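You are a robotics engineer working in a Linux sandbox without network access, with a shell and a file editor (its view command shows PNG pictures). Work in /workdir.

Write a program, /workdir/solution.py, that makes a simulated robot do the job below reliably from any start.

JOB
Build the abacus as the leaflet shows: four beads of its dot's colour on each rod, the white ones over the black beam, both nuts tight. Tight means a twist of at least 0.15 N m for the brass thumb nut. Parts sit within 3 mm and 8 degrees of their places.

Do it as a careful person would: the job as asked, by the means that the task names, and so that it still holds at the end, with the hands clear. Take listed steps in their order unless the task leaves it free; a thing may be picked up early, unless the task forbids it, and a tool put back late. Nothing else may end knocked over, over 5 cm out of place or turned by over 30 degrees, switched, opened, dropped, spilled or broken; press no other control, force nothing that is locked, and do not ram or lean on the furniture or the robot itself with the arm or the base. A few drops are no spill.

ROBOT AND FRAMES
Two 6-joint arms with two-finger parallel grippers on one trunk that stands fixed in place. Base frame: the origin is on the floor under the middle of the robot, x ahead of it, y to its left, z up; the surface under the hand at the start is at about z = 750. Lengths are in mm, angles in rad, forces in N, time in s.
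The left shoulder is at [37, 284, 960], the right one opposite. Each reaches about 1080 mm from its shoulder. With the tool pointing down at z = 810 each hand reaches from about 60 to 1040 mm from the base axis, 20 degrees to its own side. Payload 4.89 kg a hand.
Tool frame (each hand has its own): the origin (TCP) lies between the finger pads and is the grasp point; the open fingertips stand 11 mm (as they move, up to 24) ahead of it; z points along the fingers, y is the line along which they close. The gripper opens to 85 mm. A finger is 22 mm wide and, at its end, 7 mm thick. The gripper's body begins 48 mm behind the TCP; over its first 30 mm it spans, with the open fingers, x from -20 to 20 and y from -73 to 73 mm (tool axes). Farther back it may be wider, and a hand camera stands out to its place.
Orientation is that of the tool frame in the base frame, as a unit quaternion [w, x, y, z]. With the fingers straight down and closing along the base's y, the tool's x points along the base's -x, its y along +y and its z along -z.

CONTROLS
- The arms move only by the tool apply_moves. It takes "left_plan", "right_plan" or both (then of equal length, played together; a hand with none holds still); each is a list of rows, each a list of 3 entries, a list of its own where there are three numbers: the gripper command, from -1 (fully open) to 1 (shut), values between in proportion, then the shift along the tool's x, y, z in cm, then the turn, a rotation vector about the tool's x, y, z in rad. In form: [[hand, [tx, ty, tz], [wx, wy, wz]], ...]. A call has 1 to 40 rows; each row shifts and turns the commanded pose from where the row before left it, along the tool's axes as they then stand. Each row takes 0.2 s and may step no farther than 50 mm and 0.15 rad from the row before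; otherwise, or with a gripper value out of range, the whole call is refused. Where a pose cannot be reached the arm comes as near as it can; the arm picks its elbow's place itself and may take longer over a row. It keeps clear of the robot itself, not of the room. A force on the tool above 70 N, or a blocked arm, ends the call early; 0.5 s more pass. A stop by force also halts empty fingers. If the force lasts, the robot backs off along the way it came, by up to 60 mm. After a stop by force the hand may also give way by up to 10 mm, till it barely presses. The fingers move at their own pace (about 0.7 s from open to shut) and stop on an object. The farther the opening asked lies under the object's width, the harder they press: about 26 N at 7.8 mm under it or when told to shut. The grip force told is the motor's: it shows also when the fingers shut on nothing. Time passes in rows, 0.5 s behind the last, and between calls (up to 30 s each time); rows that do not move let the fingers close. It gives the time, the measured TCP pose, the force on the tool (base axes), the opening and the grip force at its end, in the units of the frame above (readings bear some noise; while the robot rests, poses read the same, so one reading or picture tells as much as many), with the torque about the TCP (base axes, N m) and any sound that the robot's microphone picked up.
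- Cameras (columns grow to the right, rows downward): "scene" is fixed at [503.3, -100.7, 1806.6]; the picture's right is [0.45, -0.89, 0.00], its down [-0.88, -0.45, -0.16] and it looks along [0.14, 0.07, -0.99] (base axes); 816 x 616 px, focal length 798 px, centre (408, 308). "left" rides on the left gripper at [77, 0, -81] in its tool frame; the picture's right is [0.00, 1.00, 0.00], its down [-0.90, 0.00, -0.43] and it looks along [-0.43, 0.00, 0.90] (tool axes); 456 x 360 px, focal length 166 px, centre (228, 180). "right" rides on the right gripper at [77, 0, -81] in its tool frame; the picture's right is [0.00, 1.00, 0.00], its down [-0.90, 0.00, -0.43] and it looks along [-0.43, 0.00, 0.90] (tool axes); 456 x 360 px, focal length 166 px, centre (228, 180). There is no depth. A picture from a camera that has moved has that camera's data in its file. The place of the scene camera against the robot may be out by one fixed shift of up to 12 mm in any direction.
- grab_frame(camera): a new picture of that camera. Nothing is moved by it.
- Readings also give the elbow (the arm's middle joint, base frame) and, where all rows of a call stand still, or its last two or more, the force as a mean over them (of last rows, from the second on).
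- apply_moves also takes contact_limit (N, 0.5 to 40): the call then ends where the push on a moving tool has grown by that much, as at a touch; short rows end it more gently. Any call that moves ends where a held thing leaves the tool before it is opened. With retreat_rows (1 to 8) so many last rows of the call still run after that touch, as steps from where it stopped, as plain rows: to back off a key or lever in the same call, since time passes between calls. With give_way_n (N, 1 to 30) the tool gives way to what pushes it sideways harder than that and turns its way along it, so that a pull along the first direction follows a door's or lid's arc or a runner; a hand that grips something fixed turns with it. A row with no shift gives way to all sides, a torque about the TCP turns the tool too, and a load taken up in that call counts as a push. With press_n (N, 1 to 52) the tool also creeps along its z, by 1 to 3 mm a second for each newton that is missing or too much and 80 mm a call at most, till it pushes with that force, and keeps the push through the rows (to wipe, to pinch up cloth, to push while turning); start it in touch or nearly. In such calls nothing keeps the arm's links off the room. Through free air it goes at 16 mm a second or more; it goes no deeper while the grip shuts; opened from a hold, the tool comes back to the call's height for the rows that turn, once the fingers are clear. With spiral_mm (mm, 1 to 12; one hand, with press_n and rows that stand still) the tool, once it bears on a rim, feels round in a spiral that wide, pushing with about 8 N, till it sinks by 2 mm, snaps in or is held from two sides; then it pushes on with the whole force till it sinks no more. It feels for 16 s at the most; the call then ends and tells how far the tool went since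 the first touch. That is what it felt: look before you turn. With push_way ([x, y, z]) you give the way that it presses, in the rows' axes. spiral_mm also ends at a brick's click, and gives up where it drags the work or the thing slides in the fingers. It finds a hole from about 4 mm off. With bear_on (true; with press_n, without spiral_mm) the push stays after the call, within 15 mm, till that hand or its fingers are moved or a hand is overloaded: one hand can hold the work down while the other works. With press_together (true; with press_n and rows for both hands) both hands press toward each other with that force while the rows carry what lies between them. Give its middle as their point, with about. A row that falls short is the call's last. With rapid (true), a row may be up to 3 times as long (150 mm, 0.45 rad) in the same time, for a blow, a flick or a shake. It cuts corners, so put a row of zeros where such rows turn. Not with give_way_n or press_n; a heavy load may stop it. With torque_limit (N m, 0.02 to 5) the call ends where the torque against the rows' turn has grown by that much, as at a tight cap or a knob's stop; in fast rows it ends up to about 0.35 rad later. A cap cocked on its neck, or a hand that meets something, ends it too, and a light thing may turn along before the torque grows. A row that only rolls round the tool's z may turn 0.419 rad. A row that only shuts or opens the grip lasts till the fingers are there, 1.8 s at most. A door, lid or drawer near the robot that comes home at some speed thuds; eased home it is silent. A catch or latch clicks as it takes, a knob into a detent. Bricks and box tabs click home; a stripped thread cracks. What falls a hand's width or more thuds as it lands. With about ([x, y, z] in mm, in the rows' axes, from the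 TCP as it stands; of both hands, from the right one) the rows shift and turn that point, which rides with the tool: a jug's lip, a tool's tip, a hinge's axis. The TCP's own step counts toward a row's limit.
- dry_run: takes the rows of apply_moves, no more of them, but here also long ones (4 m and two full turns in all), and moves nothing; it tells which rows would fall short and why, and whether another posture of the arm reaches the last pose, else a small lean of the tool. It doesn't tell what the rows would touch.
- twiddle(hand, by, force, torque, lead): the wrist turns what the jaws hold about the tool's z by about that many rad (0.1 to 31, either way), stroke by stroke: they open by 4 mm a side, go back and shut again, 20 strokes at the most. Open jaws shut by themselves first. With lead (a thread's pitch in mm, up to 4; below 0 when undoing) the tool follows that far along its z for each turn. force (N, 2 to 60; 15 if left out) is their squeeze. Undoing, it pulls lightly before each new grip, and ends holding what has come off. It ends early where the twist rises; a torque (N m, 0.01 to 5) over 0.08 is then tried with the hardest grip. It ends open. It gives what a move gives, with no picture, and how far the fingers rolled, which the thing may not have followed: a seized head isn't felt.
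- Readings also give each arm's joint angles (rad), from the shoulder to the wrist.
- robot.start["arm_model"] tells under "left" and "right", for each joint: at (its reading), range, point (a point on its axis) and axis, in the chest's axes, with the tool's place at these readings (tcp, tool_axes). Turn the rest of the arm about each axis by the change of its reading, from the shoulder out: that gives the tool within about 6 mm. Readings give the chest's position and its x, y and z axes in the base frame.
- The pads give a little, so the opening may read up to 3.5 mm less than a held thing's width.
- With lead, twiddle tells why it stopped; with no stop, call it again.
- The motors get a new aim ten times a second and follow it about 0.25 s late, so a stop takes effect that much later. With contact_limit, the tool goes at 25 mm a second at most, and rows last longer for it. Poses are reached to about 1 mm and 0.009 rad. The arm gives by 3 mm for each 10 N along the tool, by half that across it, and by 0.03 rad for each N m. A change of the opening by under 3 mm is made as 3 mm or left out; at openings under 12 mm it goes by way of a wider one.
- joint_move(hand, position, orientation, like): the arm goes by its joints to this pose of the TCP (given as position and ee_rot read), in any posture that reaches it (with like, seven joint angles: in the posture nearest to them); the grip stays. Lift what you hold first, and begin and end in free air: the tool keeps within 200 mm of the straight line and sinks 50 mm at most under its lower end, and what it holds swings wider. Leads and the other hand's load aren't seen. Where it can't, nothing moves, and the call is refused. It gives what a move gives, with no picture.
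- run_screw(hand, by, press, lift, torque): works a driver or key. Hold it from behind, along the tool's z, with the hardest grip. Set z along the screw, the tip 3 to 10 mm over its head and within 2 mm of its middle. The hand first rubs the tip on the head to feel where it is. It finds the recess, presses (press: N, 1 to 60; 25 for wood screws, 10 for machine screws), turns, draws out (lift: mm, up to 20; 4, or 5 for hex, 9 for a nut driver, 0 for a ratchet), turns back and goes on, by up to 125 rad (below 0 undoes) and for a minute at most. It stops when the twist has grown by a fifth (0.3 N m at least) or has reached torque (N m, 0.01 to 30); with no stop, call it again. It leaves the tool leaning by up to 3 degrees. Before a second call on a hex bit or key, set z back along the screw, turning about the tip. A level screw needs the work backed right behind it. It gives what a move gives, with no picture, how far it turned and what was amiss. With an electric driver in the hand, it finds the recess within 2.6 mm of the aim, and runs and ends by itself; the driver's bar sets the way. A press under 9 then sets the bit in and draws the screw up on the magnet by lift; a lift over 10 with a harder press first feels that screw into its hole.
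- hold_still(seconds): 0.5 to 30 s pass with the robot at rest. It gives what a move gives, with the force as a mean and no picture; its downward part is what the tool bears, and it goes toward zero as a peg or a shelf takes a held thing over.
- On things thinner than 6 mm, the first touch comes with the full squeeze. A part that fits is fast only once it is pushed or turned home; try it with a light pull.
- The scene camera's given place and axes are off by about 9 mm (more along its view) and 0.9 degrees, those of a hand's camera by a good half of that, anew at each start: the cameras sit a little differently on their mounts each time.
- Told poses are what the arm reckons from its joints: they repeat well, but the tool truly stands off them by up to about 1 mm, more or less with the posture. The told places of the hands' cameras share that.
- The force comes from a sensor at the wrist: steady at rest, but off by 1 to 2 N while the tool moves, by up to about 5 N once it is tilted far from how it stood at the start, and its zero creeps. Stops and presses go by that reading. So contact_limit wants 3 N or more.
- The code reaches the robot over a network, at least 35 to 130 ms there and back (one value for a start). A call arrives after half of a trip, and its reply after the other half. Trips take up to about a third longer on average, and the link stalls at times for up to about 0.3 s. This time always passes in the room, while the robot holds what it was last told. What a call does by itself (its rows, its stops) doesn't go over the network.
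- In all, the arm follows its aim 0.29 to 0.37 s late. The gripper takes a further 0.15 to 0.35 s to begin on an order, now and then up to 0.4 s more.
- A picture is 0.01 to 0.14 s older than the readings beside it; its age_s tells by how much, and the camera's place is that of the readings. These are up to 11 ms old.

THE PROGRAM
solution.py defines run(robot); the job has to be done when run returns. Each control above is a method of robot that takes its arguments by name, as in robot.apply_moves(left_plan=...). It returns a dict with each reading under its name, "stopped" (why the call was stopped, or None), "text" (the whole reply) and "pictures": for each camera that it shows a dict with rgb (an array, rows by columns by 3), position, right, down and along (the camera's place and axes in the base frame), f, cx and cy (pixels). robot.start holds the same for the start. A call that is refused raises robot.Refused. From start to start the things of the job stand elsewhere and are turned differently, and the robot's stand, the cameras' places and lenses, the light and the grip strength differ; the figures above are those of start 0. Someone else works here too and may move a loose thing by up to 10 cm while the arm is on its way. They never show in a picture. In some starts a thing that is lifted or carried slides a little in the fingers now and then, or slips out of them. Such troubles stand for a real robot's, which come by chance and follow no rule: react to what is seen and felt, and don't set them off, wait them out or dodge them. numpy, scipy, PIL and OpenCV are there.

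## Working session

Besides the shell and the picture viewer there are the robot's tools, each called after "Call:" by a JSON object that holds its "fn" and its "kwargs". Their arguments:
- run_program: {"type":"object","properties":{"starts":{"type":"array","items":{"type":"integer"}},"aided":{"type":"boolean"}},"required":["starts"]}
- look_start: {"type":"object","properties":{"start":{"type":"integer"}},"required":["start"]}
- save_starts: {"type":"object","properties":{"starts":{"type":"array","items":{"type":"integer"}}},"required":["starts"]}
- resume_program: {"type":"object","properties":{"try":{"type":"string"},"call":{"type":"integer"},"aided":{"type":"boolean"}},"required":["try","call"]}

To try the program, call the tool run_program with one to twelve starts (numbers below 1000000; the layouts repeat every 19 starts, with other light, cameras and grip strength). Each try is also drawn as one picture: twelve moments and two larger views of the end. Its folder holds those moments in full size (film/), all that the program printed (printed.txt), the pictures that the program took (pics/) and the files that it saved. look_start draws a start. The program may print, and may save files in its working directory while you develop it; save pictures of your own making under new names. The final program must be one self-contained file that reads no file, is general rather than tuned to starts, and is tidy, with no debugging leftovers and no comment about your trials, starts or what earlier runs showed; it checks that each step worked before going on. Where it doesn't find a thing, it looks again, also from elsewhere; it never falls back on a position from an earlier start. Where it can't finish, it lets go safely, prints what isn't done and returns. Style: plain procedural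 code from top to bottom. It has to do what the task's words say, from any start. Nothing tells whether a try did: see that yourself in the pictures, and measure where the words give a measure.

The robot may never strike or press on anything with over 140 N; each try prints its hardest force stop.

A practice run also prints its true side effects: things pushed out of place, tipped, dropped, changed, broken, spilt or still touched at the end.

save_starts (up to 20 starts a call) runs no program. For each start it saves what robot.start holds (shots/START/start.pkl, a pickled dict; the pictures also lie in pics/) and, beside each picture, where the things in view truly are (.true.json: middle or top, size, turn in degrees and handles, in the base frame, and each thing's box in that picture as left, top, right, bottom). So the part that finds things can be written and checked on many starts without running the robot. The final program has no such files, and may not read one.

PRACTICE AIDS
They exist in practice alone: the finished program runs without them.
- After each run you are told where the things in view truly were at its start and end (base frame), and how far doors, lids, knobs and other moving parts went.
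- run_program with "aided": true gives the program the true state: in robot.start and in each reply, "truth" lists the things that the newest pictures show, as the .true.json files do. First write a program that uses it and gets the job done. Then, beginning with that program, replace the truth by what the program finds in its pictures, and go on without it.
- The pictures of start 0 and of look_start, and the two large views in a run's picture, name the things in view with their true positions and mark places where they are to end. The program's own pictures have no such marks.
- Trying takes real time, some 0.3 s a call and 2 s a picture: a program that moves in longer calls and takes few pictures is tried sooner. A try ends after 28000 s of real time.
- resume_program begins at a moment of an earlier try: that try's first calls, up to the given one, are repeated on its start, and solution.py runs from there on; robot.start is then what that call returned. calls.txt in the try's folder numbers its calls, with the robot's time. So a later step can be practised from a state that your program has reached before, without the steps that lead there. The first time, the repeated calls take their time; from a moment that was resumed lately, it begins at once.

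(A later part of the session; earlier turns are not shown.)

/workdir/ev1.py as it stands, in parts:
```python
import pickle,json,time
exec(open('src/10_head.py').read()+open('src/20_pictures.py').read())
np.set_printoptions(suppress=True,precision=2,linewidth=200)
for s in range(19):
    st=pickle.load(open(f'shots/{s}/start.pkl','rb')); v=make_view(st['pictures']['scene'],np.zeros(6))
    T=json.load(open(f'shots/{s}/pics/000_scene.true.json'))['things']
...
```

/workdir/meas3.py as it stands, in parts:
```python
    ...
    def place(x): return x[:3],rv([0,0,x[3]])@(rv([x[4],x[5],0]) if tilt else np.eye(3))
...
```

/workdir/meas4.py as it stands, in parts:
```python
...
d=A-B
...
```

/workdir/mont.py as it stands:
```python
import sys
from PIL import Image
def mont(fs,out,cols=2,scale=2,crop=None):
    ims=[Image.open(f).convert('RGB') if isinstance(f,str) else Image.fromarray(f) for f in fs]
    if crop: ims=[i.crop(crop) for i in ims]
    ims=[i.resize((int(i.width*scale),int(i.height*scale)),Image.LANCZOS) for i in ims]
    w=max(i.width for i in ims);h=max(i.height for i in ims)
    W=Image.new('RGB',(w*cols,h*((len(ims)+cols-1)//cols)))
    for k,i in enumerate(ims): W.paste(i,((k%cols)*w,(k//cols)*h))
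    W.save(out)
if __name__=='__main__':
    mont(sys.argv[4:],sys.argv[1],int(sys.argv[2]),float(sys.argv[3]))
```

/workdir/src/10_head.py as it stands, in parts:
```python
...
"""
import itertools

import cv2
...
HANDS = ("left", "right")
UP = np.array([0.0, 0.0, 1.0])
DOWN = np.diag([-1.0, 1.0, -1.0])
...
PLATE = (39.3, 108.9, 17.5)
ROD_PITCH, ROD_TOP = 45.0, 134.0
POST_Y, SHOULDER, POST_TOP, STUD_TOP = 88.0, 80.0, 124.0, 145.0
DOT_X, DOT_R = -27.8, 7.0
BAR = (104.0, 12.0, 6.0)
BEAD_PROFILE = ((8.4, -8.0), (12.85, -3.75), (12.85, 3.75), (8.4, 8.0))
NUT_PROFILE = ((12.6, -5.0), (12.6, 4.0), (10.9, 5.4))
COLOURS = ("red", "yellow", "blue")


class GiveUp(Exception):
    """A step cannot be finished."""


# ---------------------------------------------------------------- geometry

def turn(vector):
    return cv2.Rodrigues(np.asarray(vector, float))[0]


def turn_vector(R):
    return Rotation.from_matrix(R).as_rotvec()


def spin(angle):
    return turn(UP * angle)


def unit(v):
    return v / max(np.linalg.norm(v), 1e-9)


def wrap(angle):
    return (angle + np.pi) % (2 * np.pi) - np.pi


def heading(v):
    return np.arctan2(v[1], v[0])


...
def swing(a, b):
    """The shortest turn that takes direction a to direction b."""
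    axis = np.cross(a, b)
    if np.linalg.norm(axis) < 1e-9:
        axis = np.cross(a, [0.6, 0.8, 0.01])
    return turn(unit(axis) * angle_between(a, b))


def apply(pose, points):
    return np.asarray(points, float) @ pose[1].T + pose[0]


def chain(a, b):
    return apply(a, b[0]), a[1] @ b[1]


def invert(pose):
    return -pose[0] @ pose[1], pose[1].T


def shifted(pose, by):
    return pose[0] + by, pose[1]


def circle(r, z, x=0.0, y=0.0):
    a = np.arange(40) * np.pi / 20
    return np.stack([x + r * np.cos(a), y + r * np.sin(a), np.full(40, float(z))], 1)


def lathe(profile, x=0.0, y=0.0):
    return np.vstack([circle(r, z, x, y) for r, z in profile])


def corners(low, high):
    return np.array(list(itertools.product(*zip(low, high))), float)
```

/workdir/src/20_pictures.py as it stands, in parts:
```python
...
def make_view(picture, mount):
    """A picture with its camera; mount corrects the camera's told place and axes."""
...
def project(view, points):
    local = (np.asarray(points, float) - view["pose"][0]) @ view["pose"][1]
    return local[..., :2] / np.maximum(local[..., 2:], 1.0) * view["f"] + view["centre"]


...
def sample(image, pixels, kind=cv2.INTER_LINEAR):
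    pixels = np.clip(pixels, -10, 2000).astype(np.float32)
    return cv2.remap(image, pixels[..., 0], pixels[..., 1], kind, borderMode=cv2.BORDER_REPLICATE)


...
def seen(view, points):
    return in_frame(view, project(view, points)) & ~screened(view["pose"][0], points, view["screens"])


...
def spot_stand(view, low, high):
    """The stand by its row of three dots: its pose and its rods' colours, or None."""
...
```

View /workdir/start0/pics/000_scene.png

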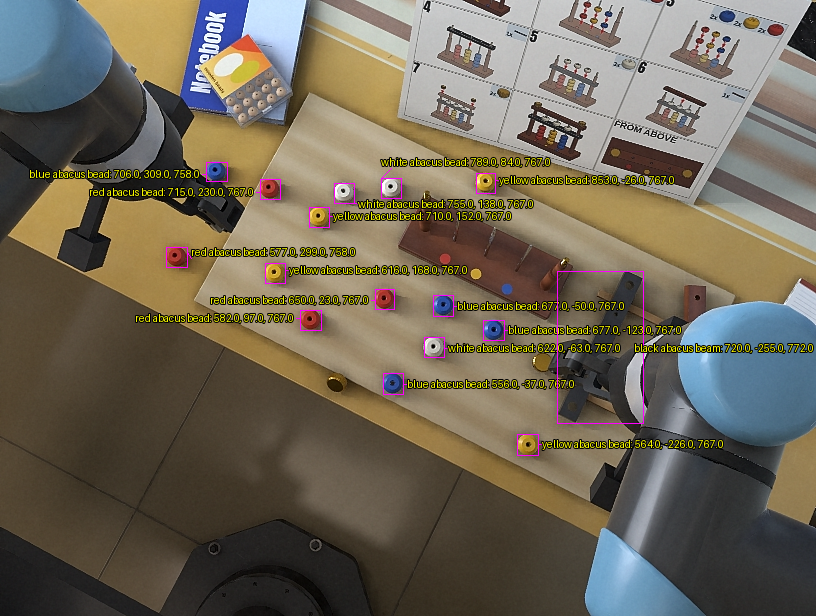

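```bash
cd /workdir && cat meas1.py meas3.py meas4.py; ls runs/003_start0/pics | head -60; python3 - <<'E'
import pickle
for r in ['002','003','004','005','006','008']:
    L=pickle.load(open(f'runs/{r}_start0/log.pkl','rb'))
    print(r,[(i,d['tag'],d['cam']) for i,d in enumerate(L)])
st=pickle.load(open('shots/0/start.pkl','rb'))
print(st.keys())
import json
print(json.dumps(st['arm_model'],indent=0)[:3000].replace('\n',''))
print(open('shots/0/pics/000_scene.true.json').read()[:1500])
E
```

```text
import pickle,json
from vis0 import *
L=pickle.load(open('runs/003_start0/log.pkl','rb'))
L2=pickle.load(open('runs/002_start0/log.pkl','rb'))[1:]
L=L+L2
T=[t for t in json.load(open('shots/0/pics/000_scene.true.json'))['things'] if 'bead' in t['name']]
V=[view(d) for d in L]
# gripper mask: always dark
mx=np.max([v['img'].max(2) for v in V],0); md=np.median([v['img'].max(2) for v in V],0)
sd=np.percentile([v['img'].max(2) for v in V],30,axis=0)
m=((md<70)).astype(np.uint8); m[:205]=0
m=cv2.morphologyEx(m,cv2.MORPH_CLOSE,np.ones((7,7)));m=cv2.dilate(m,np.ones((9,9)))
np.save('tmp/mask.npy',m)
for v in V: v['mask']=m
# coarse: red/blue blobs
obs=[]
for vi,v in enumerate(V):
    im=v['img']; s=im.sum(2)+1
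    for nm,mk in (('red',im[...,0]/s>.58),('blue',im[...,2]/s>.5)):
        n,lab,st,ce=cv2.connectedComponentsWithStats(cv2.morphologyEx(mk.astype(np.uint8),cv2.MORPH_CLOSE,np.ones((5,5))))
        for ti,t in enumerate(T):
            if nm not in t['name']: continue
            u=proj(v,t['centre']); dist=np.linalg.norm(t['centre']-v['p'])
            if dist<120 or not(20<u[0]<436 and 20<u[1]<200): continue
            dd=np.linalg.norm(ce-u,axis=1)+1e3*(st[:,4]<40)+1e3*(st[:,4]>1500); k=dd.argmin()
            if dd[k]<12: obs.append((vi,ti,ce[k]))
def res(c): return np.concatenate([proj(mount(V[a],c),T[b]['centre'])-u for a,b,u in obs])
c=least_squares(res,np.zeros(6),loss='soft_l1',f_scale=.5).x; print(len(obs),c,np.median(abs(res(c))))
P=np.array([t['centre'] for t in T]); sh=np.array([13,9.5,4.0,8])
def shape(sh): return lathe([(sh[1],-sh[3]),(sh[0],-sh[2]),(sh[0],sh[2]),(sh[1],sh[3])])
x=np.concatenate([c,sh,P.ravel()])
for r in (2.5,1.5,1.2,1.):
    c,sh,P=x[:6],x[6:10],x[10:].reshape(-1,3); ob=[]; S=shape(sh)
    for vi,v in enumerate(V):
        v=mount(v,c)
        for ti in range(len(T)):
            q=(P[ti]-v['p'])@v['R']; u=proj(v,P[ti])
            if q[2]<30 or np.linalg.norm(q)>330 or not(10<u[0]<446 and 10<u[1]<300) or m[int(u[1]),int(u[0])]: continue
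            a,b,t,n=loop(v,P[ti],np.eye(3),S); u=proj(v,P[ti]+S[a]*(1-t)+S[b]*t)
            d,w=edges(v,u,n,r); ob.append((vi,ti,a,b,t,n,u+n*d[:,None],w))
    def res(x,split=False):
        c,sh,P=x[:6],x[6:10],x[10:].reshape(-1,3); S=shape(sh); W=[mount(v,c) for v in V]
        o=[w*np.sum((proj(W[vi],P[ti]+S[a]*(1-t)+S[b]*t)-u)*n,1) for vi,ti,a,b,t,n,u,w in ob]
        return o if split else np.concatenate(o)
    x=least_squares(res,x,loss='cauchy',f_scale=.3,x_scale='jac',max_nfev=12).x
    print(np.round(x[:3],2),np.round(np.degrees(x[3:6]),3),np.round(x[6:10],2),np.median(abs(res(x))))
print(np.round(x[10:].reshape(-1,3)-[t['centre'] for t in T],2))
np.save('tmp/cal0.npy',x[:6])
# per-view pose residual
c,sh,P=x[:6],x[6:10],x[10:].reshape(-1,3); S=shape(sh); DV=[]
for k,v in enumerate(V):
    o=[q for q in ob if q[0]==k]
    def r2(dp):
        w_=mount(v,c); w_['p']=w_['p']+dp
        return np.concatenate([w*np.sum((proj(w_,P[ti]+S[a]*(1-t)+S[b]*t)-u)*n,1) for vi,ti,a,b,t,n,u,w in o])
    if len(o)>2: print(k,len(o),np.round(least_squares(r2,np.zeros(3),loss='cauchy',f_scale=.3).x,2))
from meas2 import *
def box(a,b,z0,z1,x=0,y=0): return np.array([[x+i*a,y+j*b,k] for k in (z0,z1) for i,j in((1,1),(-1,1),(-1,-1),(1,-1))],float)
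def fitshape(parts,x,names,views,rs=(3,2,1.5,1,1),tilt=False):
    def place(x): return x[:3],rv([0,0,x[3]])@(rv([x[4],x[5],0]) if tilt else np.eye(3))
    for r in rs:
        p,R=place(x); ps=parts(x); ob=[]
        for vi in views:
            v=V[vi]
            for pi,(S,hull,keep) in enumerate(ps):
                if (((S@R.T+p-v['p'])@v['R'])[:,2]<20).any(): continue
                a,b,t,n=loop(v,p,R,S,hull); X=S[a]*(1-t)+S[b]*t; u=proj(v,X@R.T+p)
                d,w=edges(v,u,n,r)
                if keep is not None: w=w*keep(X,S[a],S[b])
                ob.append((vi,pi,a,b,t,n,u+n*d[:,None],w))
        x0=x.copy()
        def res(x):
            p,R=place(x); ps=parts(x)
            return np.concatenate([w*np.sum((proj(V[vi],(ps[pi][0][a]*(1-t)+ps[pi][0][b]*t)@R.T+p)-u)*n,1) for vi,pi,a,b,t,n,u,w in ob]+[(x-x0)*.05])
        x=least_squares(res,x,loss='cauchy',f_scale=.3,x_scale='jac',max_nfev=10).x
    print(dict(zip(names,np.round(x,3).tolist())),np.median(abs(res(x))))
    return x,place(x)
def overlay(parts,x,pl,views,out,crop,k=4):
    ims=[]
    for vi in views:
        v=V[vi]; im=cv2.resize(v['img'].astype(np.uint8),None,fx=k,fy=k,interpolation=cv2.INTER_CUBIC)
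        for S,hull,keep in parts(x):
            a,b,t,n=loop(v,*pl,S,hull); u=proj(v,(S[a]*(1-t)+S[b]*t)@pl[1].T+pl[0])
            for q in u:
                if abs(q).max()<1000: cv2.circle(im,tuple(np.round((q+.5)*k-.5).astype(int)),1,(0,255,0),-1)
        c=np.clip(proj(v,pl[0]+[0,0,crop[2]]),crop[:2],(456-crop[0],360-crop[1])).astype(int)
        ims.append(im[(c[1]-crop[1])*k:(c[1]+crop[1])*k,(c[0]-crop[0])*k:(c[0]+crop[0])*k])
    cv2.imwrite(out,np.vstack([np.hstack(ims[i:i+2]) for i in range(0,len(ims),2)])[...,::-1])
if __name__=='__main__':
  names='x y z yaw dotx pitch dotr hw hl th post r1 h1 r2 h2 r3 h3 rr hr bx rp'.split()
  x=np.array([760.7,-71.7,778.4,0,-28,45,7,38,110,18,88,8,80,5.5,124,3,145,2,133.5,0.,45])
  def parts(x):
    _,_,_,_,dx,pi,dr,hw,hl,th,po,r1,h1,r2,h2,r3,h3,rr,hr,bx,rp=x
    o=[(circle(dr,0,dx,k*pi),True,None) for k in(-1,0,1)]
    o.append((box(hw,hl,-th,-.5,bx),True,None))
    for s in(-1,1):
        o.append((lathe([(r1,0),(r1,h1)],0,s*po),True,lambda X,a,b:(X[:,2]>5)))
        o.append((lathe([(r2,h1),(r2,h2)],0,s*po),True,lambda X,a,b:(X[:,2]>h1+8)))
        o.append((lathe([(r3,h2),(r3,h3)],0,s*po),True,lambda X,a,b:(X[:,2]>h2+5)))
    for k in(-1,0,1): o.append((lathe([(rr,0),(rr,hr-2),(rr/2,hr)],0,k*rp),True,lambda X,a,b:(X[:,2]>30)))
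    return o
  x,pl=fitshape(parts,x,names,list(range(13))+[18,19,20,22,23,24,25])
  overlay(parts,x,pl,[23,24,9,5],'tmp/a.png',(140,100,70),3)
from meas3 import *
def b13(u,col,row): return np.array([(u[0]-col*592)/1.3,(u[1]-row*468)/1.3])-.2
A=tri([(14,b13((160,1154),0,2)),(16,b13((1441,1292),2,2))]);B=tri([(14,b13((345,1014),0,2)),(16,b13((1370,1115),2,2))]);print(A,B,np.linalg.norm(A-B))
names='x y z yaw tx ty hl hw th big pitch rb rs'.split()
def parts(x):
    hl,hw,th,big,pitch,rb,rs=x[6:]
    return [(box(hl,hw,-th,0),True,None)]+[(circle(r,0,k),True,None) for k,r in((-big,rb),(-pitch,rs),(0,rs),(pitch,rs),(big,rb))]
x,pl=fitshape(parts,np.array([720.6,-256.4,779,0,0,0,104,12,12,88,45,6,2.5]),names,[0,2,7,13,14,15,16,17,26,27],tilt=True)
overlay(parts,x,pl,[15,26],'tmp/a.png',(100,110,0),3)
d=A-B
x,pl=fitshape(parts,np.array([*(A+B)/2,np.arctan2(d[1],d[0]),0,-np.arcsin(d[2]/176),104,12,12,88,45,3.5,2.5]),names,[0,5,13,14,16,17,26],tilt=True)
overlay(parts,x,pl,[14,26],'tmp/b.png',(100,110,0),3)
N=tri([(15,(60+545/4,40+(640-520)/4)),(27,(130+(1182-760)/4,160+(820-520)/4))]);print(N)
names='x y z yaw r h r2 h2 rt ht'.split()
def parts(x):
    r,h,r2,h2,rt,ht=x[4:]
    return [(lathe([(r,-h),(r,-ht),(rt,0)]),True,None)]
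x,pl=fitshape(parts,np.array([*N,0,13,10,8,16,12,1]),names,[0,2,7,9,11,13,15,16,17,22,23,25,26,27])
overlay(parts,x,pl,[9,11,25,27],'tmp/c.png',(30,25,0),7)
000_left.json
000_left.png
000_right.json
000_right.png
000_scene.json
000_scene.png
040_right.json
040_right.png
043_right.json
043_right.png
045_right.json
045_right.png
048_right.json
048_right.png
050_right.json
050_right.png
052_right.json
052_right.png
055_right.json
055_right.png
057_right.json
057_right.png
059_right.json
059_right.png
062_right.json
062_right.png
064_right.json
064_right.png
067_right.json
067_right.png
069_right.json
069_right.png
073_right.json
073_right.png
075_right.json
075_right.png
078_right.json
078_right.png
080_right.json
080_right.png
083_right.json
083_right.png
088_right.json
088_right.png
090_right.json
090_right.png
092_right.json
092_right.png
002 [(0, '', 'scene'), (1, 'leaf', 'right'), (2, 'base', 'right'), (3, 'base2', 'right'), (4, 'base3', 'right'), (5, 'base4', 'right'), (6, 'beam', 'right'), (7, 'nut', 'right'), (8, 'bead', 'right')]
003 [(0, 'base', 'right'), (1, 'base', 'right'), (2, 'base', 'right'), (3, 'base', 'right'), (4, 'base', 'right'), (5, 'base', 'right'), (6, 'base', 'right'), (7, 'base', 'right'), (8, 'base', 'right'), (9, 'base', 'right'), (10, 'base', 'right'), (11, 'base', 'right'), (12, 'base', 'right'), (13, 'bars', 'right'), (14, 'bars', 'right'), (15, 'bars', 'right'), (16, 'bars', 'right'), (17, 'bars', 'right'), (18, 'side', 'right'), (19, 'side', 'right'), (20, 'side', 'right')]
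004 [(0, 'pre', 'right'), (1, 'pre2', 'right'), (2, 'got', 'right'), (3, 'held', 'right'), (4, 'over', 'right'), (5, 'over2', 'right'), (6, 'on', 'right'), (7, 'done', 'right'), (8, 'pre', 'right'), (9, 'got', 'right'), (10, 'held', 'right'), (11, 'over', 'right'), (12, 'on', 'right'), (13, 'done', 'right'), (14, 'post', 'right'), (15, 'pulled', 'right'), (16, '', 'scene')]
005 [(0, 'got', 'right'), (1, 'held', 'right'), (2, 'side', 'right'), (3, 'over', 'right'), (4, 'over2', 'right'), (5, 'on', 'right'), (6, 'done', 'right'), (7, 'got', 'right'), (8, 'held', 'right'), (9, 'side', 'right'), (10, 'over', 'right'), (11, 'on', 'right'), (12, 'done', 'right'), (13, 'got', 'right'), (14, 'held', 'right'), (15, 'over', 'right'), (16, 'on', 'right')]
006 [(0, '', 'right'), (1, '', 'right'), (2, '', 'right'), (3, '', 'right'), (4, '', 'right'), (5, '', 'right'), (6, '', 'right'), (7, '', 'scene')]
008 [(0, '', 'scene'), (1, '', 'left'), (2, '', 'left'), (3, '', 'left'), (4, '', 'right'), (5, '', 'right'), (6, '', 'right')]
dict_keys(['stopped', 'text', 'time', 'left_position', 'left_ee_rot', 'left_wrist_force', 'left_wrist_torque', 'left_finger_gap', 'left_finger_force', 'left_joint angles', 'left_elbow', 'right_position', 'right_ee_rot', 'right_wrist_force', 'right_wrist_torque', 'right_finger_gap', 'right_finger_force', 'right_joint angles', 'right_elbow', 'chest position', 'chest axes', 'pictures', 'arm_model'])
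{"left": {"at": [0.1693,0.18343,0.0,1.44025,1.62543,1.57184,0.16912],"range": [[-2.96706,2.96706],[-1.65806,1.95477],[0.0,0.0],[0.03491,2.86234],[-1.15192,4.76475],[-2.96706,2.96706],[-3.05433,3.05433]],"point": [[60.0,420.0,0.0],[36.8,284.0,0.0],[36.8,284.0,0.0],[135.3,400.0,417.9],[521.1,334.1,397.2],[499.7,208.9,397.2],[598.5,192.2,297.3]],"axis": [[0.0,0.0,-1.0],[0.1684,0.9857,0.0],[0.0,0.0,0.0],[0.1684,0.9857,0.0],[-0.1684,-0.9857,0.0],[0.9857,-0.1684,0.0017],[-0.0019,-0.0008,1.0]],"slides": [false,false,false,false,false,false,false],"tcp": [598.7,192.3,155.3],"tool_axes": [[-1.0,0.0001,-0.0019],[0.0001,1.0,0.0008],[0.0019,0.0008,-1.0]]},"right": {"at": [0.07889,0.1878,0.0,1.47812,1.66644,1.57045,0.07959],"range": [[-2.96706,2.96706],[-1.65806,1.95477],[0.0,0.0],[0.03491,2.86234],[-1.15192,4.76475],[-2.96706,2.96706],[-3.05433,3.05433]],"point": [[60.0,-420.0,0.0],[49.1,-282.4,0.0],[49.1,-282.4,0.0],[138.5,-406.8,417.5],[527.5,-376.0,380.3],[517.5,-249.4,380.3],[617.3,-241.5,280.4]],"axis": [[0.0,0.0,1.0],[-0.0788,0.9969,0.0],[0.0,0.0,0.0],[-0.0788,0.9969,0.0],[0.0788,-0.9969,0.0],[-0.9969,-0.0788,-0.0006],[0.0005,0.0004,-1.0]],"slides": [false,false,false,false,false,false,false],"tcp": [617.4,-241.5,138.4],"tool_axes": [[-1.0,0.0008,-0.0005],[0.0008,1.0,0.0004],[0.0005,0.0004,-1.0]]}}
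{"time_s": 0.0, "things": [{"name": "red abacus bead", "centre": [715.0, 230.0, 767.0], "size": [26.0, 26.0, 16.0], "yaw": 116.0, "tilt": 0, "foot_top_z": [759.0, 775.0], "box": [260, 179, 280, 199]}, {"name": "yellow abacus bead", "centre": [853.0, -26.0, 767.0], "size": [26.0, 26.0, 16.0], "yaw": 165.0, "tilt": 0, "foot_top_z": [759.0, 775.0], "box": [476, 173, 495, 193]}, {"name": "blue abacus bead", "centre": [706.0, 309.0, 758.0], "size": [26.0, 26.0, 16.0], "yaw": -115.0, "tilt": 0, "foot_top_z": [750.0, 766.0], "box": [206, 162, 227, 181]}, {"name": "red abacus bead", "centre": [650.0, 23.0, 767.0], "size": [26.0, 26.0, 16.0], "yaw": 180.0, "tilt": 0, "foot_top_z": [759.0, 775.0], "box": [375, 289, 394, 309]}, {"name": "yellow abacus bead", "centre": [616.0, 168.0, 767.0], "size": [26.0, 26.0, 16.0], "yaw": 163.0, "tilt": 0, "foot_top_z": [759.0, 775.0], "box": [265, 263, 285, 283]}, {"name": "blue abacus bead", "centre": [677.0, -50.0, 767.0], "size": [26.0, 26.0, 16.0], "yaw": 0.0, "tilt": 0, "foot_top_z": [759.0, 775.0], "box": [433, 295, 453, 316]}, {"name": "red abacus bead", "centre": [577.0, 299.0, 758.0], "size": [26.0, 26.0, 16.0], "yaw": 48.0, "tilt": 0, "foot_top_z": [750.0, 766.0], "box": [166, 247, 187, 267]}, {"name": "yellow abacus bead", "centre": [710.0, 152.0, 767.0], "size": [26.0, 26.0, 16.0], "yaw": -90.0, "tilt": 0, "foot_top_z": [759.0, 775.0], "box": [309, 207, 329, 227]}, {"name": "blue abacus bead", "centre": [677.0, -123.0, 767.0], "size": [2
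```

```bash
cd /workdir && python3 - <<'E'
import pickle
from mont import mont
L=pickle.load(open('runs/003_start0/log.pkl','rb'))
mont([L[i]['rgb'] for i in (0,3,6,9,12,14)],'tmp/a.png',2,2)
E
```

```text
(no output)
```

View /workdir/tmp/a.png

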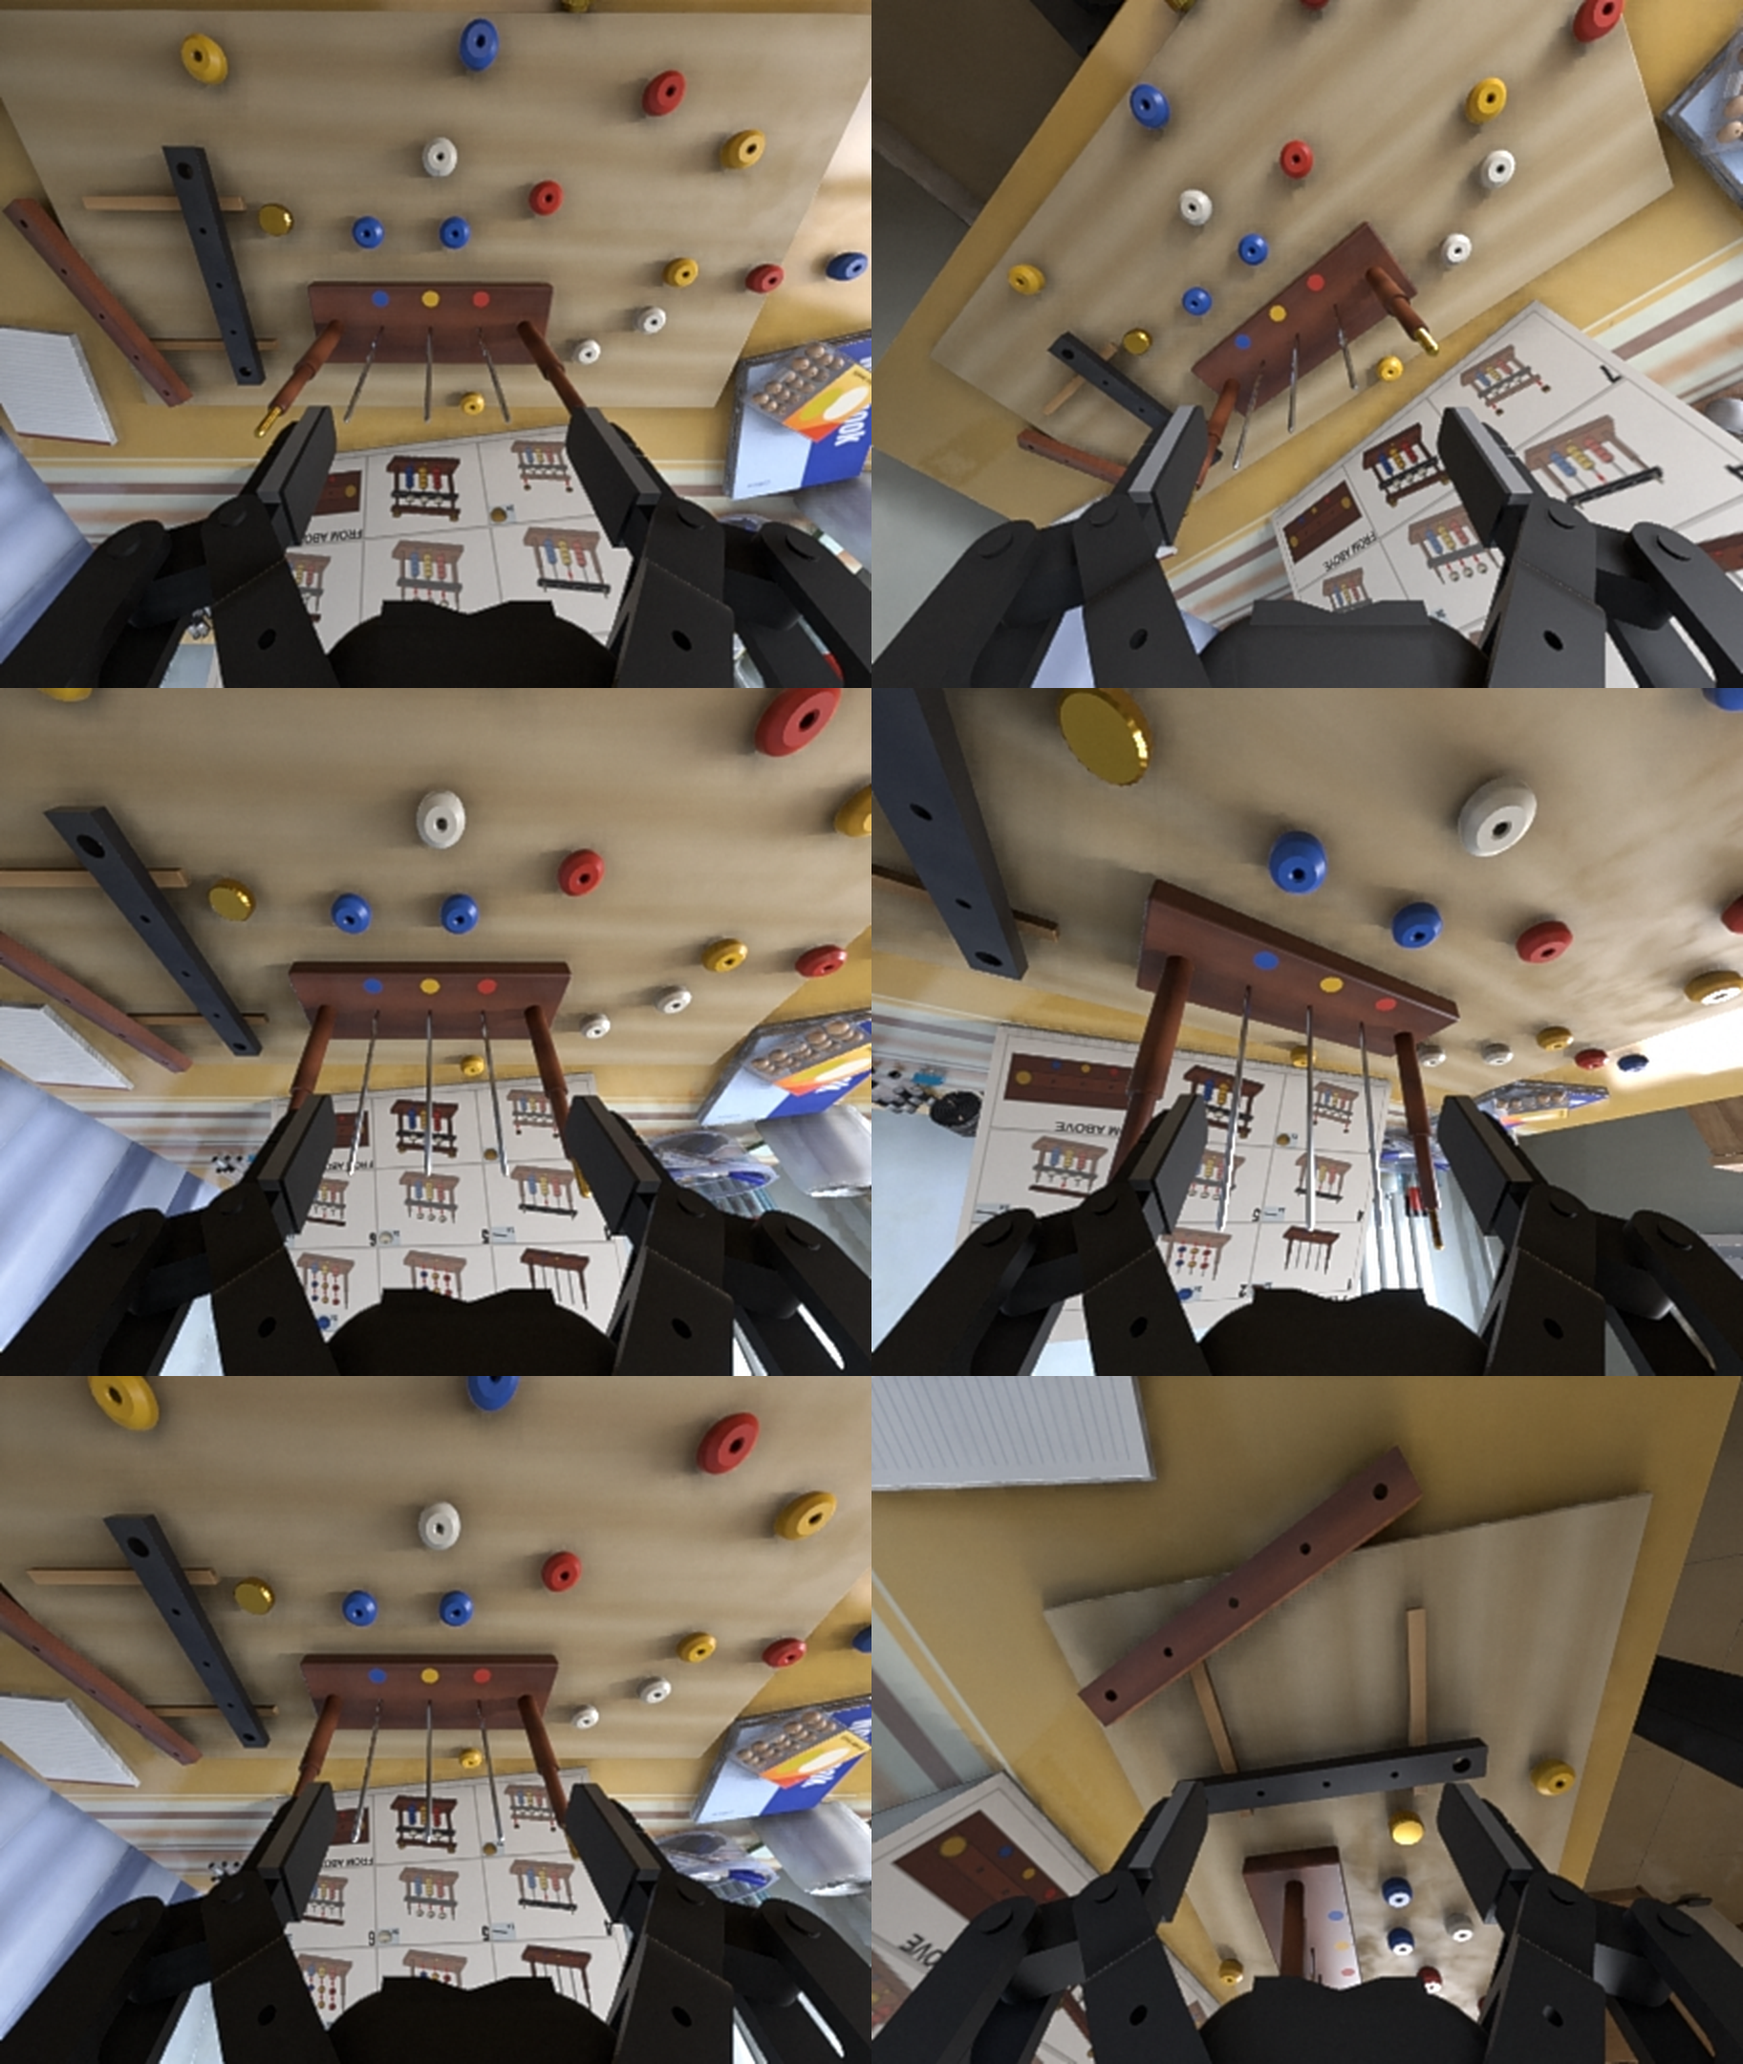

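```bash
cd /workdir && cat > src/30_outline.py <<'E'
# ---------------------------------------------------------------- measuring by outlines

def piece(points, face=0, above=-999.0, dark=False, weight=1.0):
    """A convex piece of a shape; with face, a flat mark seen from that side of z only."""
    return {"points": points, "face": face, "above": above, "dark": dark, "weight": weight}


def bead_shape():
    pieces = [piece(lathe(BEAD_PROFILE))]
    for face in (1, -1):
        pieces.append(piece(circle(BEAD_HOLE, 8 * face), face, dark=True, weight=2.0))
        pieces.append(piece(circle(8.4, 8 * face), face, weight=0.5))
    return pieces


def bar_shape(post_hole):
    pieces = [piece(corners(-np.array(BAR), BAR))]
    holes = [(x, 2.75) for x in (-ROD_PITCH, 0, ROD_PITCH)] + [(x, post_hole) for x in (-POST_Y, POST_Y)]
    for face, (x, r) in itertools.product((1, -1), holes):
        pieces.append(piece(circle(r, BAR[2] * face, x), face, weight=2.0))
    return pieces


def stand_shape():
    pieces = [piece(corners((-PLATE[0], -PLATE[1], -PLATE[2]), (PLATE[0], PLATE[1], -0.5)))]
    for y in (-ROD_PITCH, 0, ROD_PITCH):
        pieces.append(piece(circle(DOT_R, 0, DOT_X, y), 1, weight=2.0))
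        pieces.append(piece(lathe(((2, 0), (2, ROD_TOP - 2), (1, ROD_TOP)), 0, y), above=30, weight=0.5))
    for y in (-POST_Y, POST_Y):
        for r, low, high in ((8, 0, SHOULDER), (5.5, SHOULDER, POST_TOP), (3, POST_TOP, STUD_TOP)):
            pieces.append(piece(lathe(((r, low), (r, high)), 0, y), above=low + 6))
    return pieces


SHAPES = {"bead": bead_shape(), "beam": bar_shape(6.0), "top bar": bar_shape(3.5), "stand": stand_shape(),
          "nut": [piece(lathe(NUT_PROFILE))]}


def outline(view, pose, shape):
    """Points of the shape's outline that are in sight, with normals, weights and darkness."""
    eye = apply(invert(pose), view["pose"][0])
    found = [(np.zeros((0, 3)), np.zeros((0, 2)), np.zeros(0), np.zeros(0, bool))]
    for part in shape:
        points = part["points"]
        depth = (apply(pose, points) - view["pose"][0]) @ view["pose"][1][:, 2]
        if depth.min() < 15 or (part["face"] and part["face"] * unit(eye - points.mean(0))[2] < 0.25):
            continue
        pixels = project(view, apply(pose, points))
        a = cv2.convexHull(pixels.astype(np.float32), returnPoints=False)[:, 0]
        b = np.roll(a, -1)
        sides = pixels[b] - pixels[a]
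        lengths = np.linalg.norm(sides, axis=1) + 1e-9
        ends = np.cumsum(lengths)
        count = int(np.clip(ends[-1] / 1.5, 12, 400))
        along = (np.arange(count) + 0.5) * ends[-1] / count
        k = np.searchsorted(ends, along)
        t = 1 - (ends[k] - along) / lengths[k]
        t = t / depth[b[k]] / ((1 - t) / depth[a[k]] + t / depth[b[k]])
        local = points[a[k]] + (points[b[k]] - points[a[k]]) * t[:, None]
        normals = np.stack([sides[k, 1], -sides[k, 0]], 1) / lengths[k, None]
        keep = (local[:, 2] > part["above"]) & seen(view, apply(pose, local))
        found.append((local[keep], normals[keep], np.full(keep.sum(), part["weight"]),
                      np.full(keep.sum(), part["dark"])))
    return [np.concatenate(column) for column in zip(*found)]


def edges(view, pixels, normals, dark, reach):
    """How far along each normal the nearest clear edge lies, and how clear it is (0 to 1)."""
    taps = np.arange(-reach - 1.25, reach + 1.3, 0.25)
    lines = pixels[:, None] + normals[:, None] * taps[None, :, None]
    offsets, rows = taps[3:-3], np.arange(len(pixels))

    def slope(image):
        values = sample(image, lines, cv2.INTER_CUBIC)
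        change = values[:, 6:] - values[:, :-6]
        return np.linalg.norm(change, axis=2) * (~dark[:, None] | (change.sum(2) > 0))

    strength, fine = slope(view["rgb"]), slope(view["light"])
    k = np.argmax(strength * np.exp(-0.5 * (offsets / reach) ** 2), 1)
    clear = np.clip((strength[rows, k] - 6) / 25, 0, 1)
    for _ in range(3):
        k = np.clip(k, 1, len(offsets) - 2)
        k = k - 1 + np.argmax([fine[rows, k - 1], fine[rows, k], fine[rows, k + 1]], 0)
    clear *= (k > 0) & (k < len(offsets) - 1)
    k = np.clip(k, 1, len(offsets) - 2)
    a, b, c = fine[rows, k - 1], fine[rows, k], fine[rows, k + 1]
    return offsets[k] + 0.25 * np.clip(0.5 * (a - c) / np.minimum(a - 2 * b + c, -1e-6), -1, 1), clear


def fit(arrange, spread, shape, reaches=(3, 2, 1.5, 1)):
    """Fits a shape to pictures. arrange(x) gives pairs of a view and the shape's pose in it;
    x is zero within about spread. Gives x and the share of the outline that met an edge."""
    spread = np.asarray(spread, float)
    x = np.zeros(len(spread))
    for reach in reaches:
        matches, weights, clears = [], [], []
        for index, (view, pose) in enumerate(arrange(x)):
            local, normals, weight, dark = outline(view, pose, shape)
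            if len(local):
                pixels = project(view, apply(pose, local))
                offsets, clear = edges(view, pixels, normals, dark, reach)
                matches.append((index, local, normals, pixels + normals * offsets[:, None]))
                weights.append(weight)
                clears.append(clear)
        if sum(map(len, weights)) < 20:
            return x, 0.0
        weight, clear = np.concatenate(weights), np.concatenate(clears)

        def misses(values):
            pairs = arrange(values)
            return np.concatenate([np.sum((project(pairs[i][0], apply(pairs[i][1], local)) - goal) * normals, 1)
                                   for i, local, normals, goal in matches])

        miss = misses(x)
        slopes = np.stack([(misses(x + 1e-3 * step) - miss) * 1e3 for step in np.diag(spread)], 1)
        step = np.zeros(len(x))
        for scale in np.geomspace(reach, 0.3 * reach, 6):
            trust = weight * clear / (1 + ((miss + slopes @ step) / scale) ** 2)
            step = -np.linalg.solve(slopes.T @ (slopes * trust[:, None]) + np.eye(len(x)),
                                    slopes.T @ (trust * miss) + x / spread)
        x = x + step * spread
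    share = np.average(clear * np.exp(-0.5 * ((miss + slopes @ step) / 0.5) ** 2), weights=weight)
    return x, share


def nudged(pose, x):
    return pose[0] + x[:3], turn(x[3:6]) @ pose[1]


def fit_pose(views, pose, shape, spread, reaches=(3, 2, 1.5, 1)):
    """The pose that fits best near the given one; spread is for its shifts and turns."""
    x, share = fit(lambda x: [(view, nudged(pose, x)) for view in views], spread, shape, reaches)
    return nudged(pose, x), share


E
python3 - <<'E'
import re
s=open('/workdir/src/10_head.py').read()
s=s.replace("NUT_PROFILE =","BEAD_HOLE = 2.9\nNUT_PROFILE =")
open('/workdir/src/10_head.py','w').write(s)
E
cat > src/40_motion.py <<'E'
# ---------------------------------------------------------------- the arms and the room

def tool(hand):
    w, x, y, z = state["now"][hand + "_ee_rot"]
    return np.array(state["now"][hand + "_position"], float), Rotation.from_quat([x, y, z, w]).as_matrix()


def gap(hand):
    return state["now"][hand + "_finger_gap"]


def side(hand):
    return 1 if hand == "left" else -1


def other(hand):
    return "right" if hand == "left" else "left"


def posture(hand, pose):
    """The arm at a pose: how far it is stretched, its last joint's angle and its wrist's place."""
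    p, R = pose
    root = state["roots"][hand]
    wrist = p - 242 * R[:, 2] - root
    bearing = heading(wrist) + side(hand) * np.arcsin(min(134 / np.hypot(*wrist[:2]), 1))
    across = spin(bearing)[:, 1]
    out = unit(np.cross(R[:, 2], across))
    inner = wrist - 100 * out
    stretch = np.linalg.norm(inner - (inner @ across) * across)
    if abs(R[:, 2] @ across) > 0.85:
        stretch = np.inf
    return stretch, np.arctan2(out @ R[:, 1], -out @ R[:, 0]), root + inner, across


def reaches(hand, pose, spare=0.0):
    stretch, roll = posture(hand, pose)[:2]
    return 260 < stretch < 810 - spare and abs(roll) < 2.85


def finger_tip(opening):
    """How far the fingertips stand ahead of the TCP."""
    return np.interp(opening, (0, 26, 40, 55, 70, 85), (24.0, 23.7, 23.0, 20.8, 17.0, 11.5))


def hand_boxes(opening):
    """The gripper as boxes (low, high) in the tool frame; the fingers' ends come first."""
    half, tip = opening / 2, finger_tip(opening)
    fingers = [((-11, half, tip - 8), (11, half + 7.5, tip)), ((-11, half, tip - 40), (11, half + 14, tip - 8)),
               ((-20, min(half, 14), -60), (20, half + 34, tip - 40))]
    boxes = []
    for low, high in fingers:
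        boxes += [(low, high), ((low[0], -high[1], low[2]), (high[0], -low[1], high[2]))]
    return boxes + [((-22, -70, -103), (22, 70, -48)), ((-40, -40, -290), (40, 40, -85)),
                    ((-58, -22, -126), (-35, 22, -85)), ((40, -15, -125), (100, 15, -80))]


def box_points(low, high, step):
    axes = [np.linspace(a, b, int(np.ceil((b - a) / step)) + 1) for a, b in zip(low, high)]
    points = np.stack(np.meshgrid(*axes), -1).reshape(-1, 3)
    return points[np.any((points == low) | (points == high), 1)]


@functools.lru_cache(None)
def hand_points(opening):
    return np.vstack([box_points(low, high, 8 if k < 4 else 20) for k, (low, high) in enumerate(hand_boxes(opening))])


def arm_points(hand, pose, opening):
    """Points on the gripper and under the wrist, in the base frame."""
    _, _, inner, across = posture(hand, pose)
    housing = inner + np.outer(np.arange(-60, 181, 40) * side(hand), across)
    ball = 62 * np.array([[0, 0, -1], [0.7, 0, -0.7], [1, 0, 0], [-0.7, 0, -0.7]]) @ spin(heading(across) - np.pi / 2).T
    return np.vstack([apply(pose, hand_points(round(opening))), (housing[:, None] + ball).reshape(-1, 3)])


def distance_to(points, box):
    pose, low, high = box
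    local = (points - pose[0]) @ pose[1]
    out = np.maximum(np.array(low) - local, local - np.array(high))
    return np.linalg.norm(np.maximum(out, 0), axis=-1) + np.minimum(out.max(-1), 0)


def clearance(points, boxes):
    return min(distance_to(points, box).min() for box in boxes)


def lean_and_yaw(hand, pose):
    """An orientation as the lean of the fingers and a yaw that stays within the wrist's range."""
    lean = swing(-UP, pose[1][:, 2])
    yaw = heading((lean.T @ pose[1] @ DOWN)[:, 0])
    middle = heading(posture(hand, pose)[3]) - np.pi / 2
    return np.append(turn_vector(lean)[:2], middle + wrap(yaw - middle))


def oriented(lean_x, lean_y, yaw):
    return turn([lean_x, lean_y, 0]) @ spin(yaw) @ DOWN


def between(hand, a, b, step):
    """Poses from a to b (without a), at most step and 0.12 rad apart."""
    first, last = lean_and_yaw(hand, a), lean_and_yaw(hand, b)
    count = int(np.ceil(max(np.linalg.norm(b[0] - a[0]) / step, np.linalg.norm(last - first) / 0.12, 1)))
    return [(a[0] + (b[0] - a[0]) * t, oriented(*(first + (last - first) * t)))
            for t in np.arange(1, count + 1) / count]


# ---------------------------------------------------------------- moving

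def play(hand, steps, **options):
    """Runs rows (shift in mm, turn) of one hand; tells whether they ran to their end."""
    command = 1 - 2 * state["opening"][hand] / 85
    rows = [[command, [float(v) / 10 for v in shift], [float(v) for v in rotation]] for shift, rotation in steps]
    for first in range(0, len(rows), 40):
        state["now"] = state["robot"].apply_moves(**{hand + "_plan": rows[first:first + 40]}, **options)
        if state["now"]["stopped"]:
            return False
    return True


def follow(hand, poses, **options):
    steps, last = [], tool(hand)
    for pose in poses:
        shift, rotation = chain(invert(last), pose)
        steps.append((shift, turn_vector(rotation)))
        last = pose
    return play(hand, steps, **options)


def glide(hand, goal, step=30.0, **options):
    return follow(hand, between(hand, tool(hand), goal, step), **options)


def shift_to(hand, place, step=30.0, **options):
    """A straight shift in whole mm along the tool's axes, which the arm makes exactly."""
    shift = np.round(apply(invert(tool(hand)), place))
    count = int(np.ceil(np.linalg.norm(shift) / step))
    return count == 0 or play(hand, [(shift / count, np.zeros(3))] * count, **options)


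def settle(hand, goal):
    """Brings the tool to a pose close by, as exactly as the arm's smallest steps allow."""
    for _ in range(2):
        rotation = np.round(turn_vector(tool(hand)[1].T @ goal[1]) / TURN_STEP) * TURN_STEP
        if np.linalg.norm(rotation) > 0.1:
            glide(hand, goal)
        elif rotation.any():
            play(hand, [(np.zeros(3), rotation)])
    shift_to(hand, goal[0])


def set_fingers(hand, opening):
    state["opening"][hand] = opening
    for _ in range(3):
        before = gap(hand)
        play(hand, [(np.zeros(3), np.zeros(3))])
        if abs(gap(hand) - opening) < 2 or (opening == 0 and abs(gap(hand) - before) < 0.5):
            return


def travel(hand, goal):
    """Takes the hand, and what it holds, to a pose by the lowest way that keeps well clear."""
    start, boxes, held = tool(hand), obstacles(), state["held"][hand]
    load = np.zeros((0, 3)) if held is None else apply(held["grip"], box_points(*EXTENTS[held["kind"]], 12))

    def room(pose):
        points = np.vstack([arm_points(hand, pose, gap(hand)), apply(pose, load)])
        return clearance(points, boxes) if reaches(hand, pose, -4) else -99.0

    def raised(pose, z, back):
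        inward = unit((state["roots"][hand] - pose[0]) * (1, 1, 0))
        return shifted(pose, UP * max(z - pose[0][2], 0) + back * inward)

    ends = [(start[0], room(start) - 2), (goal[0], room(goal) - 2)]
    best = (-np.inf, None)
    for back, z in [(0, 0)] + list(itertools.product((0, 70, 140), (860, 910, 960, 1000, 1050))):
        stops = [start, raised(start, z, back), raised(goal, z, back), goal]
        legs = [(a, b) for a, b in zip(stops, stops[1:]) if a is stops[1] or np.linalg.norm(a[0] - b[0]) > 1]
        worst = np.inf
        for pose in itertools.chain(*(between(hand, a, b, 20) for a, b in legs)):
            wanted = min([25.0] + [free + 0.15 * np.linalg.norm(pose[0] - place) for place, free in ends])
            worst = min(worst, room(pose) - wanted)
            if worst <= best[0]:
                break
        if worst > best[0]:
            best = (worst, legs)
        if worst >= 0:
            break
    if best[0] < -15:
        raise GiveUp("no free way for the %s hand" % hand)
    poses = list(itertools.chain(*(between(hand, a, b, 40 if held is None else 25) for a, b in best[1])))
    return follow(hand, poses) and np.linalg.norm(tool(hand)[0] - goal[0]) < 5


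def park(hand):
    goal = (np.array([300.0, 430.0 * side(hand), 1050.0]), DOWN)
    if np.linalg.norm(tool(hand)[0] - goal[0]) > 10:
        travel(hand, goal)


def look(camera):
    """A new picture, with the gripper marked as hiding what lies behind it."""
    picture = state["robot"].grab_frame(camera=camera)["pictures"][camera]
    view = make_view(picture, state["mounts"][camera])
    if camera in HANDS:
        view["tool"] = tool(camera)
        view["screens"] = [(view["tool"], np.array(low) - 1, np.array(high) + 1)
                           for low, high in hand_boxes(gap(camera))[:7]]
    return view


E
python3 - <<'E'
s=open('/workdir/src/10_head.py').read()
s=s.replace("import itertools\n","import functools\nimport itertools\n")
s=s.replace('COLOURS = ("red", "yellow", "blue")\n','''COLOURS = ("red", "yellow", "blue")
EXTENTS = {"bead": ((-13, -13, -8), (13, 13, 8)), "nut": ((-13, -13, -10), (13, 13, 5.5)),
           "beam": ((-104, -12, -6), BAR), "top bar": ((-104, -12, -6), BAR)}
CAMERA = np.array([77.0, 0.0, -81.0])
TURN_STEP = np.radians(0.5)

state = {}
''')
open('/workdir/src/10_head.py','w').write(s)
E
cat > ev2.py <<'E'
import pickle,json,time
exec(open('src/10_head.py').read()+open('src/20_pictures.py').read())
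from mont import mont
ims=[]
for s in range(19):
    st=pickle.load(open(f'shots/{s}/start.pkl','rb')); v=make_view(st['pictures']['scene'],np.zeros(6))
    r=spot_stand(v,(400,-500),(1150,500)); c=r[0][0]
    x,y=np.meshgrid(np.arange(c[0]+260,c[0]-300,-2.),np.arange(c[1]+500,c[1]-500,-2.),indexing='ij')
    g=np.stack([x,y,np.full(x.shape,759.)],-1)
    im=sample(v['rgb'],project(v,g)).astype(np.uint8).copy()
    cv2.putText(im,str(s),(5,20),0,.7,(255,0,255),2)
    ims.append(im)
mont(ims,'tmp/a.png',4,1)
E
python3 ev2.py
```

```text
(no output)
```

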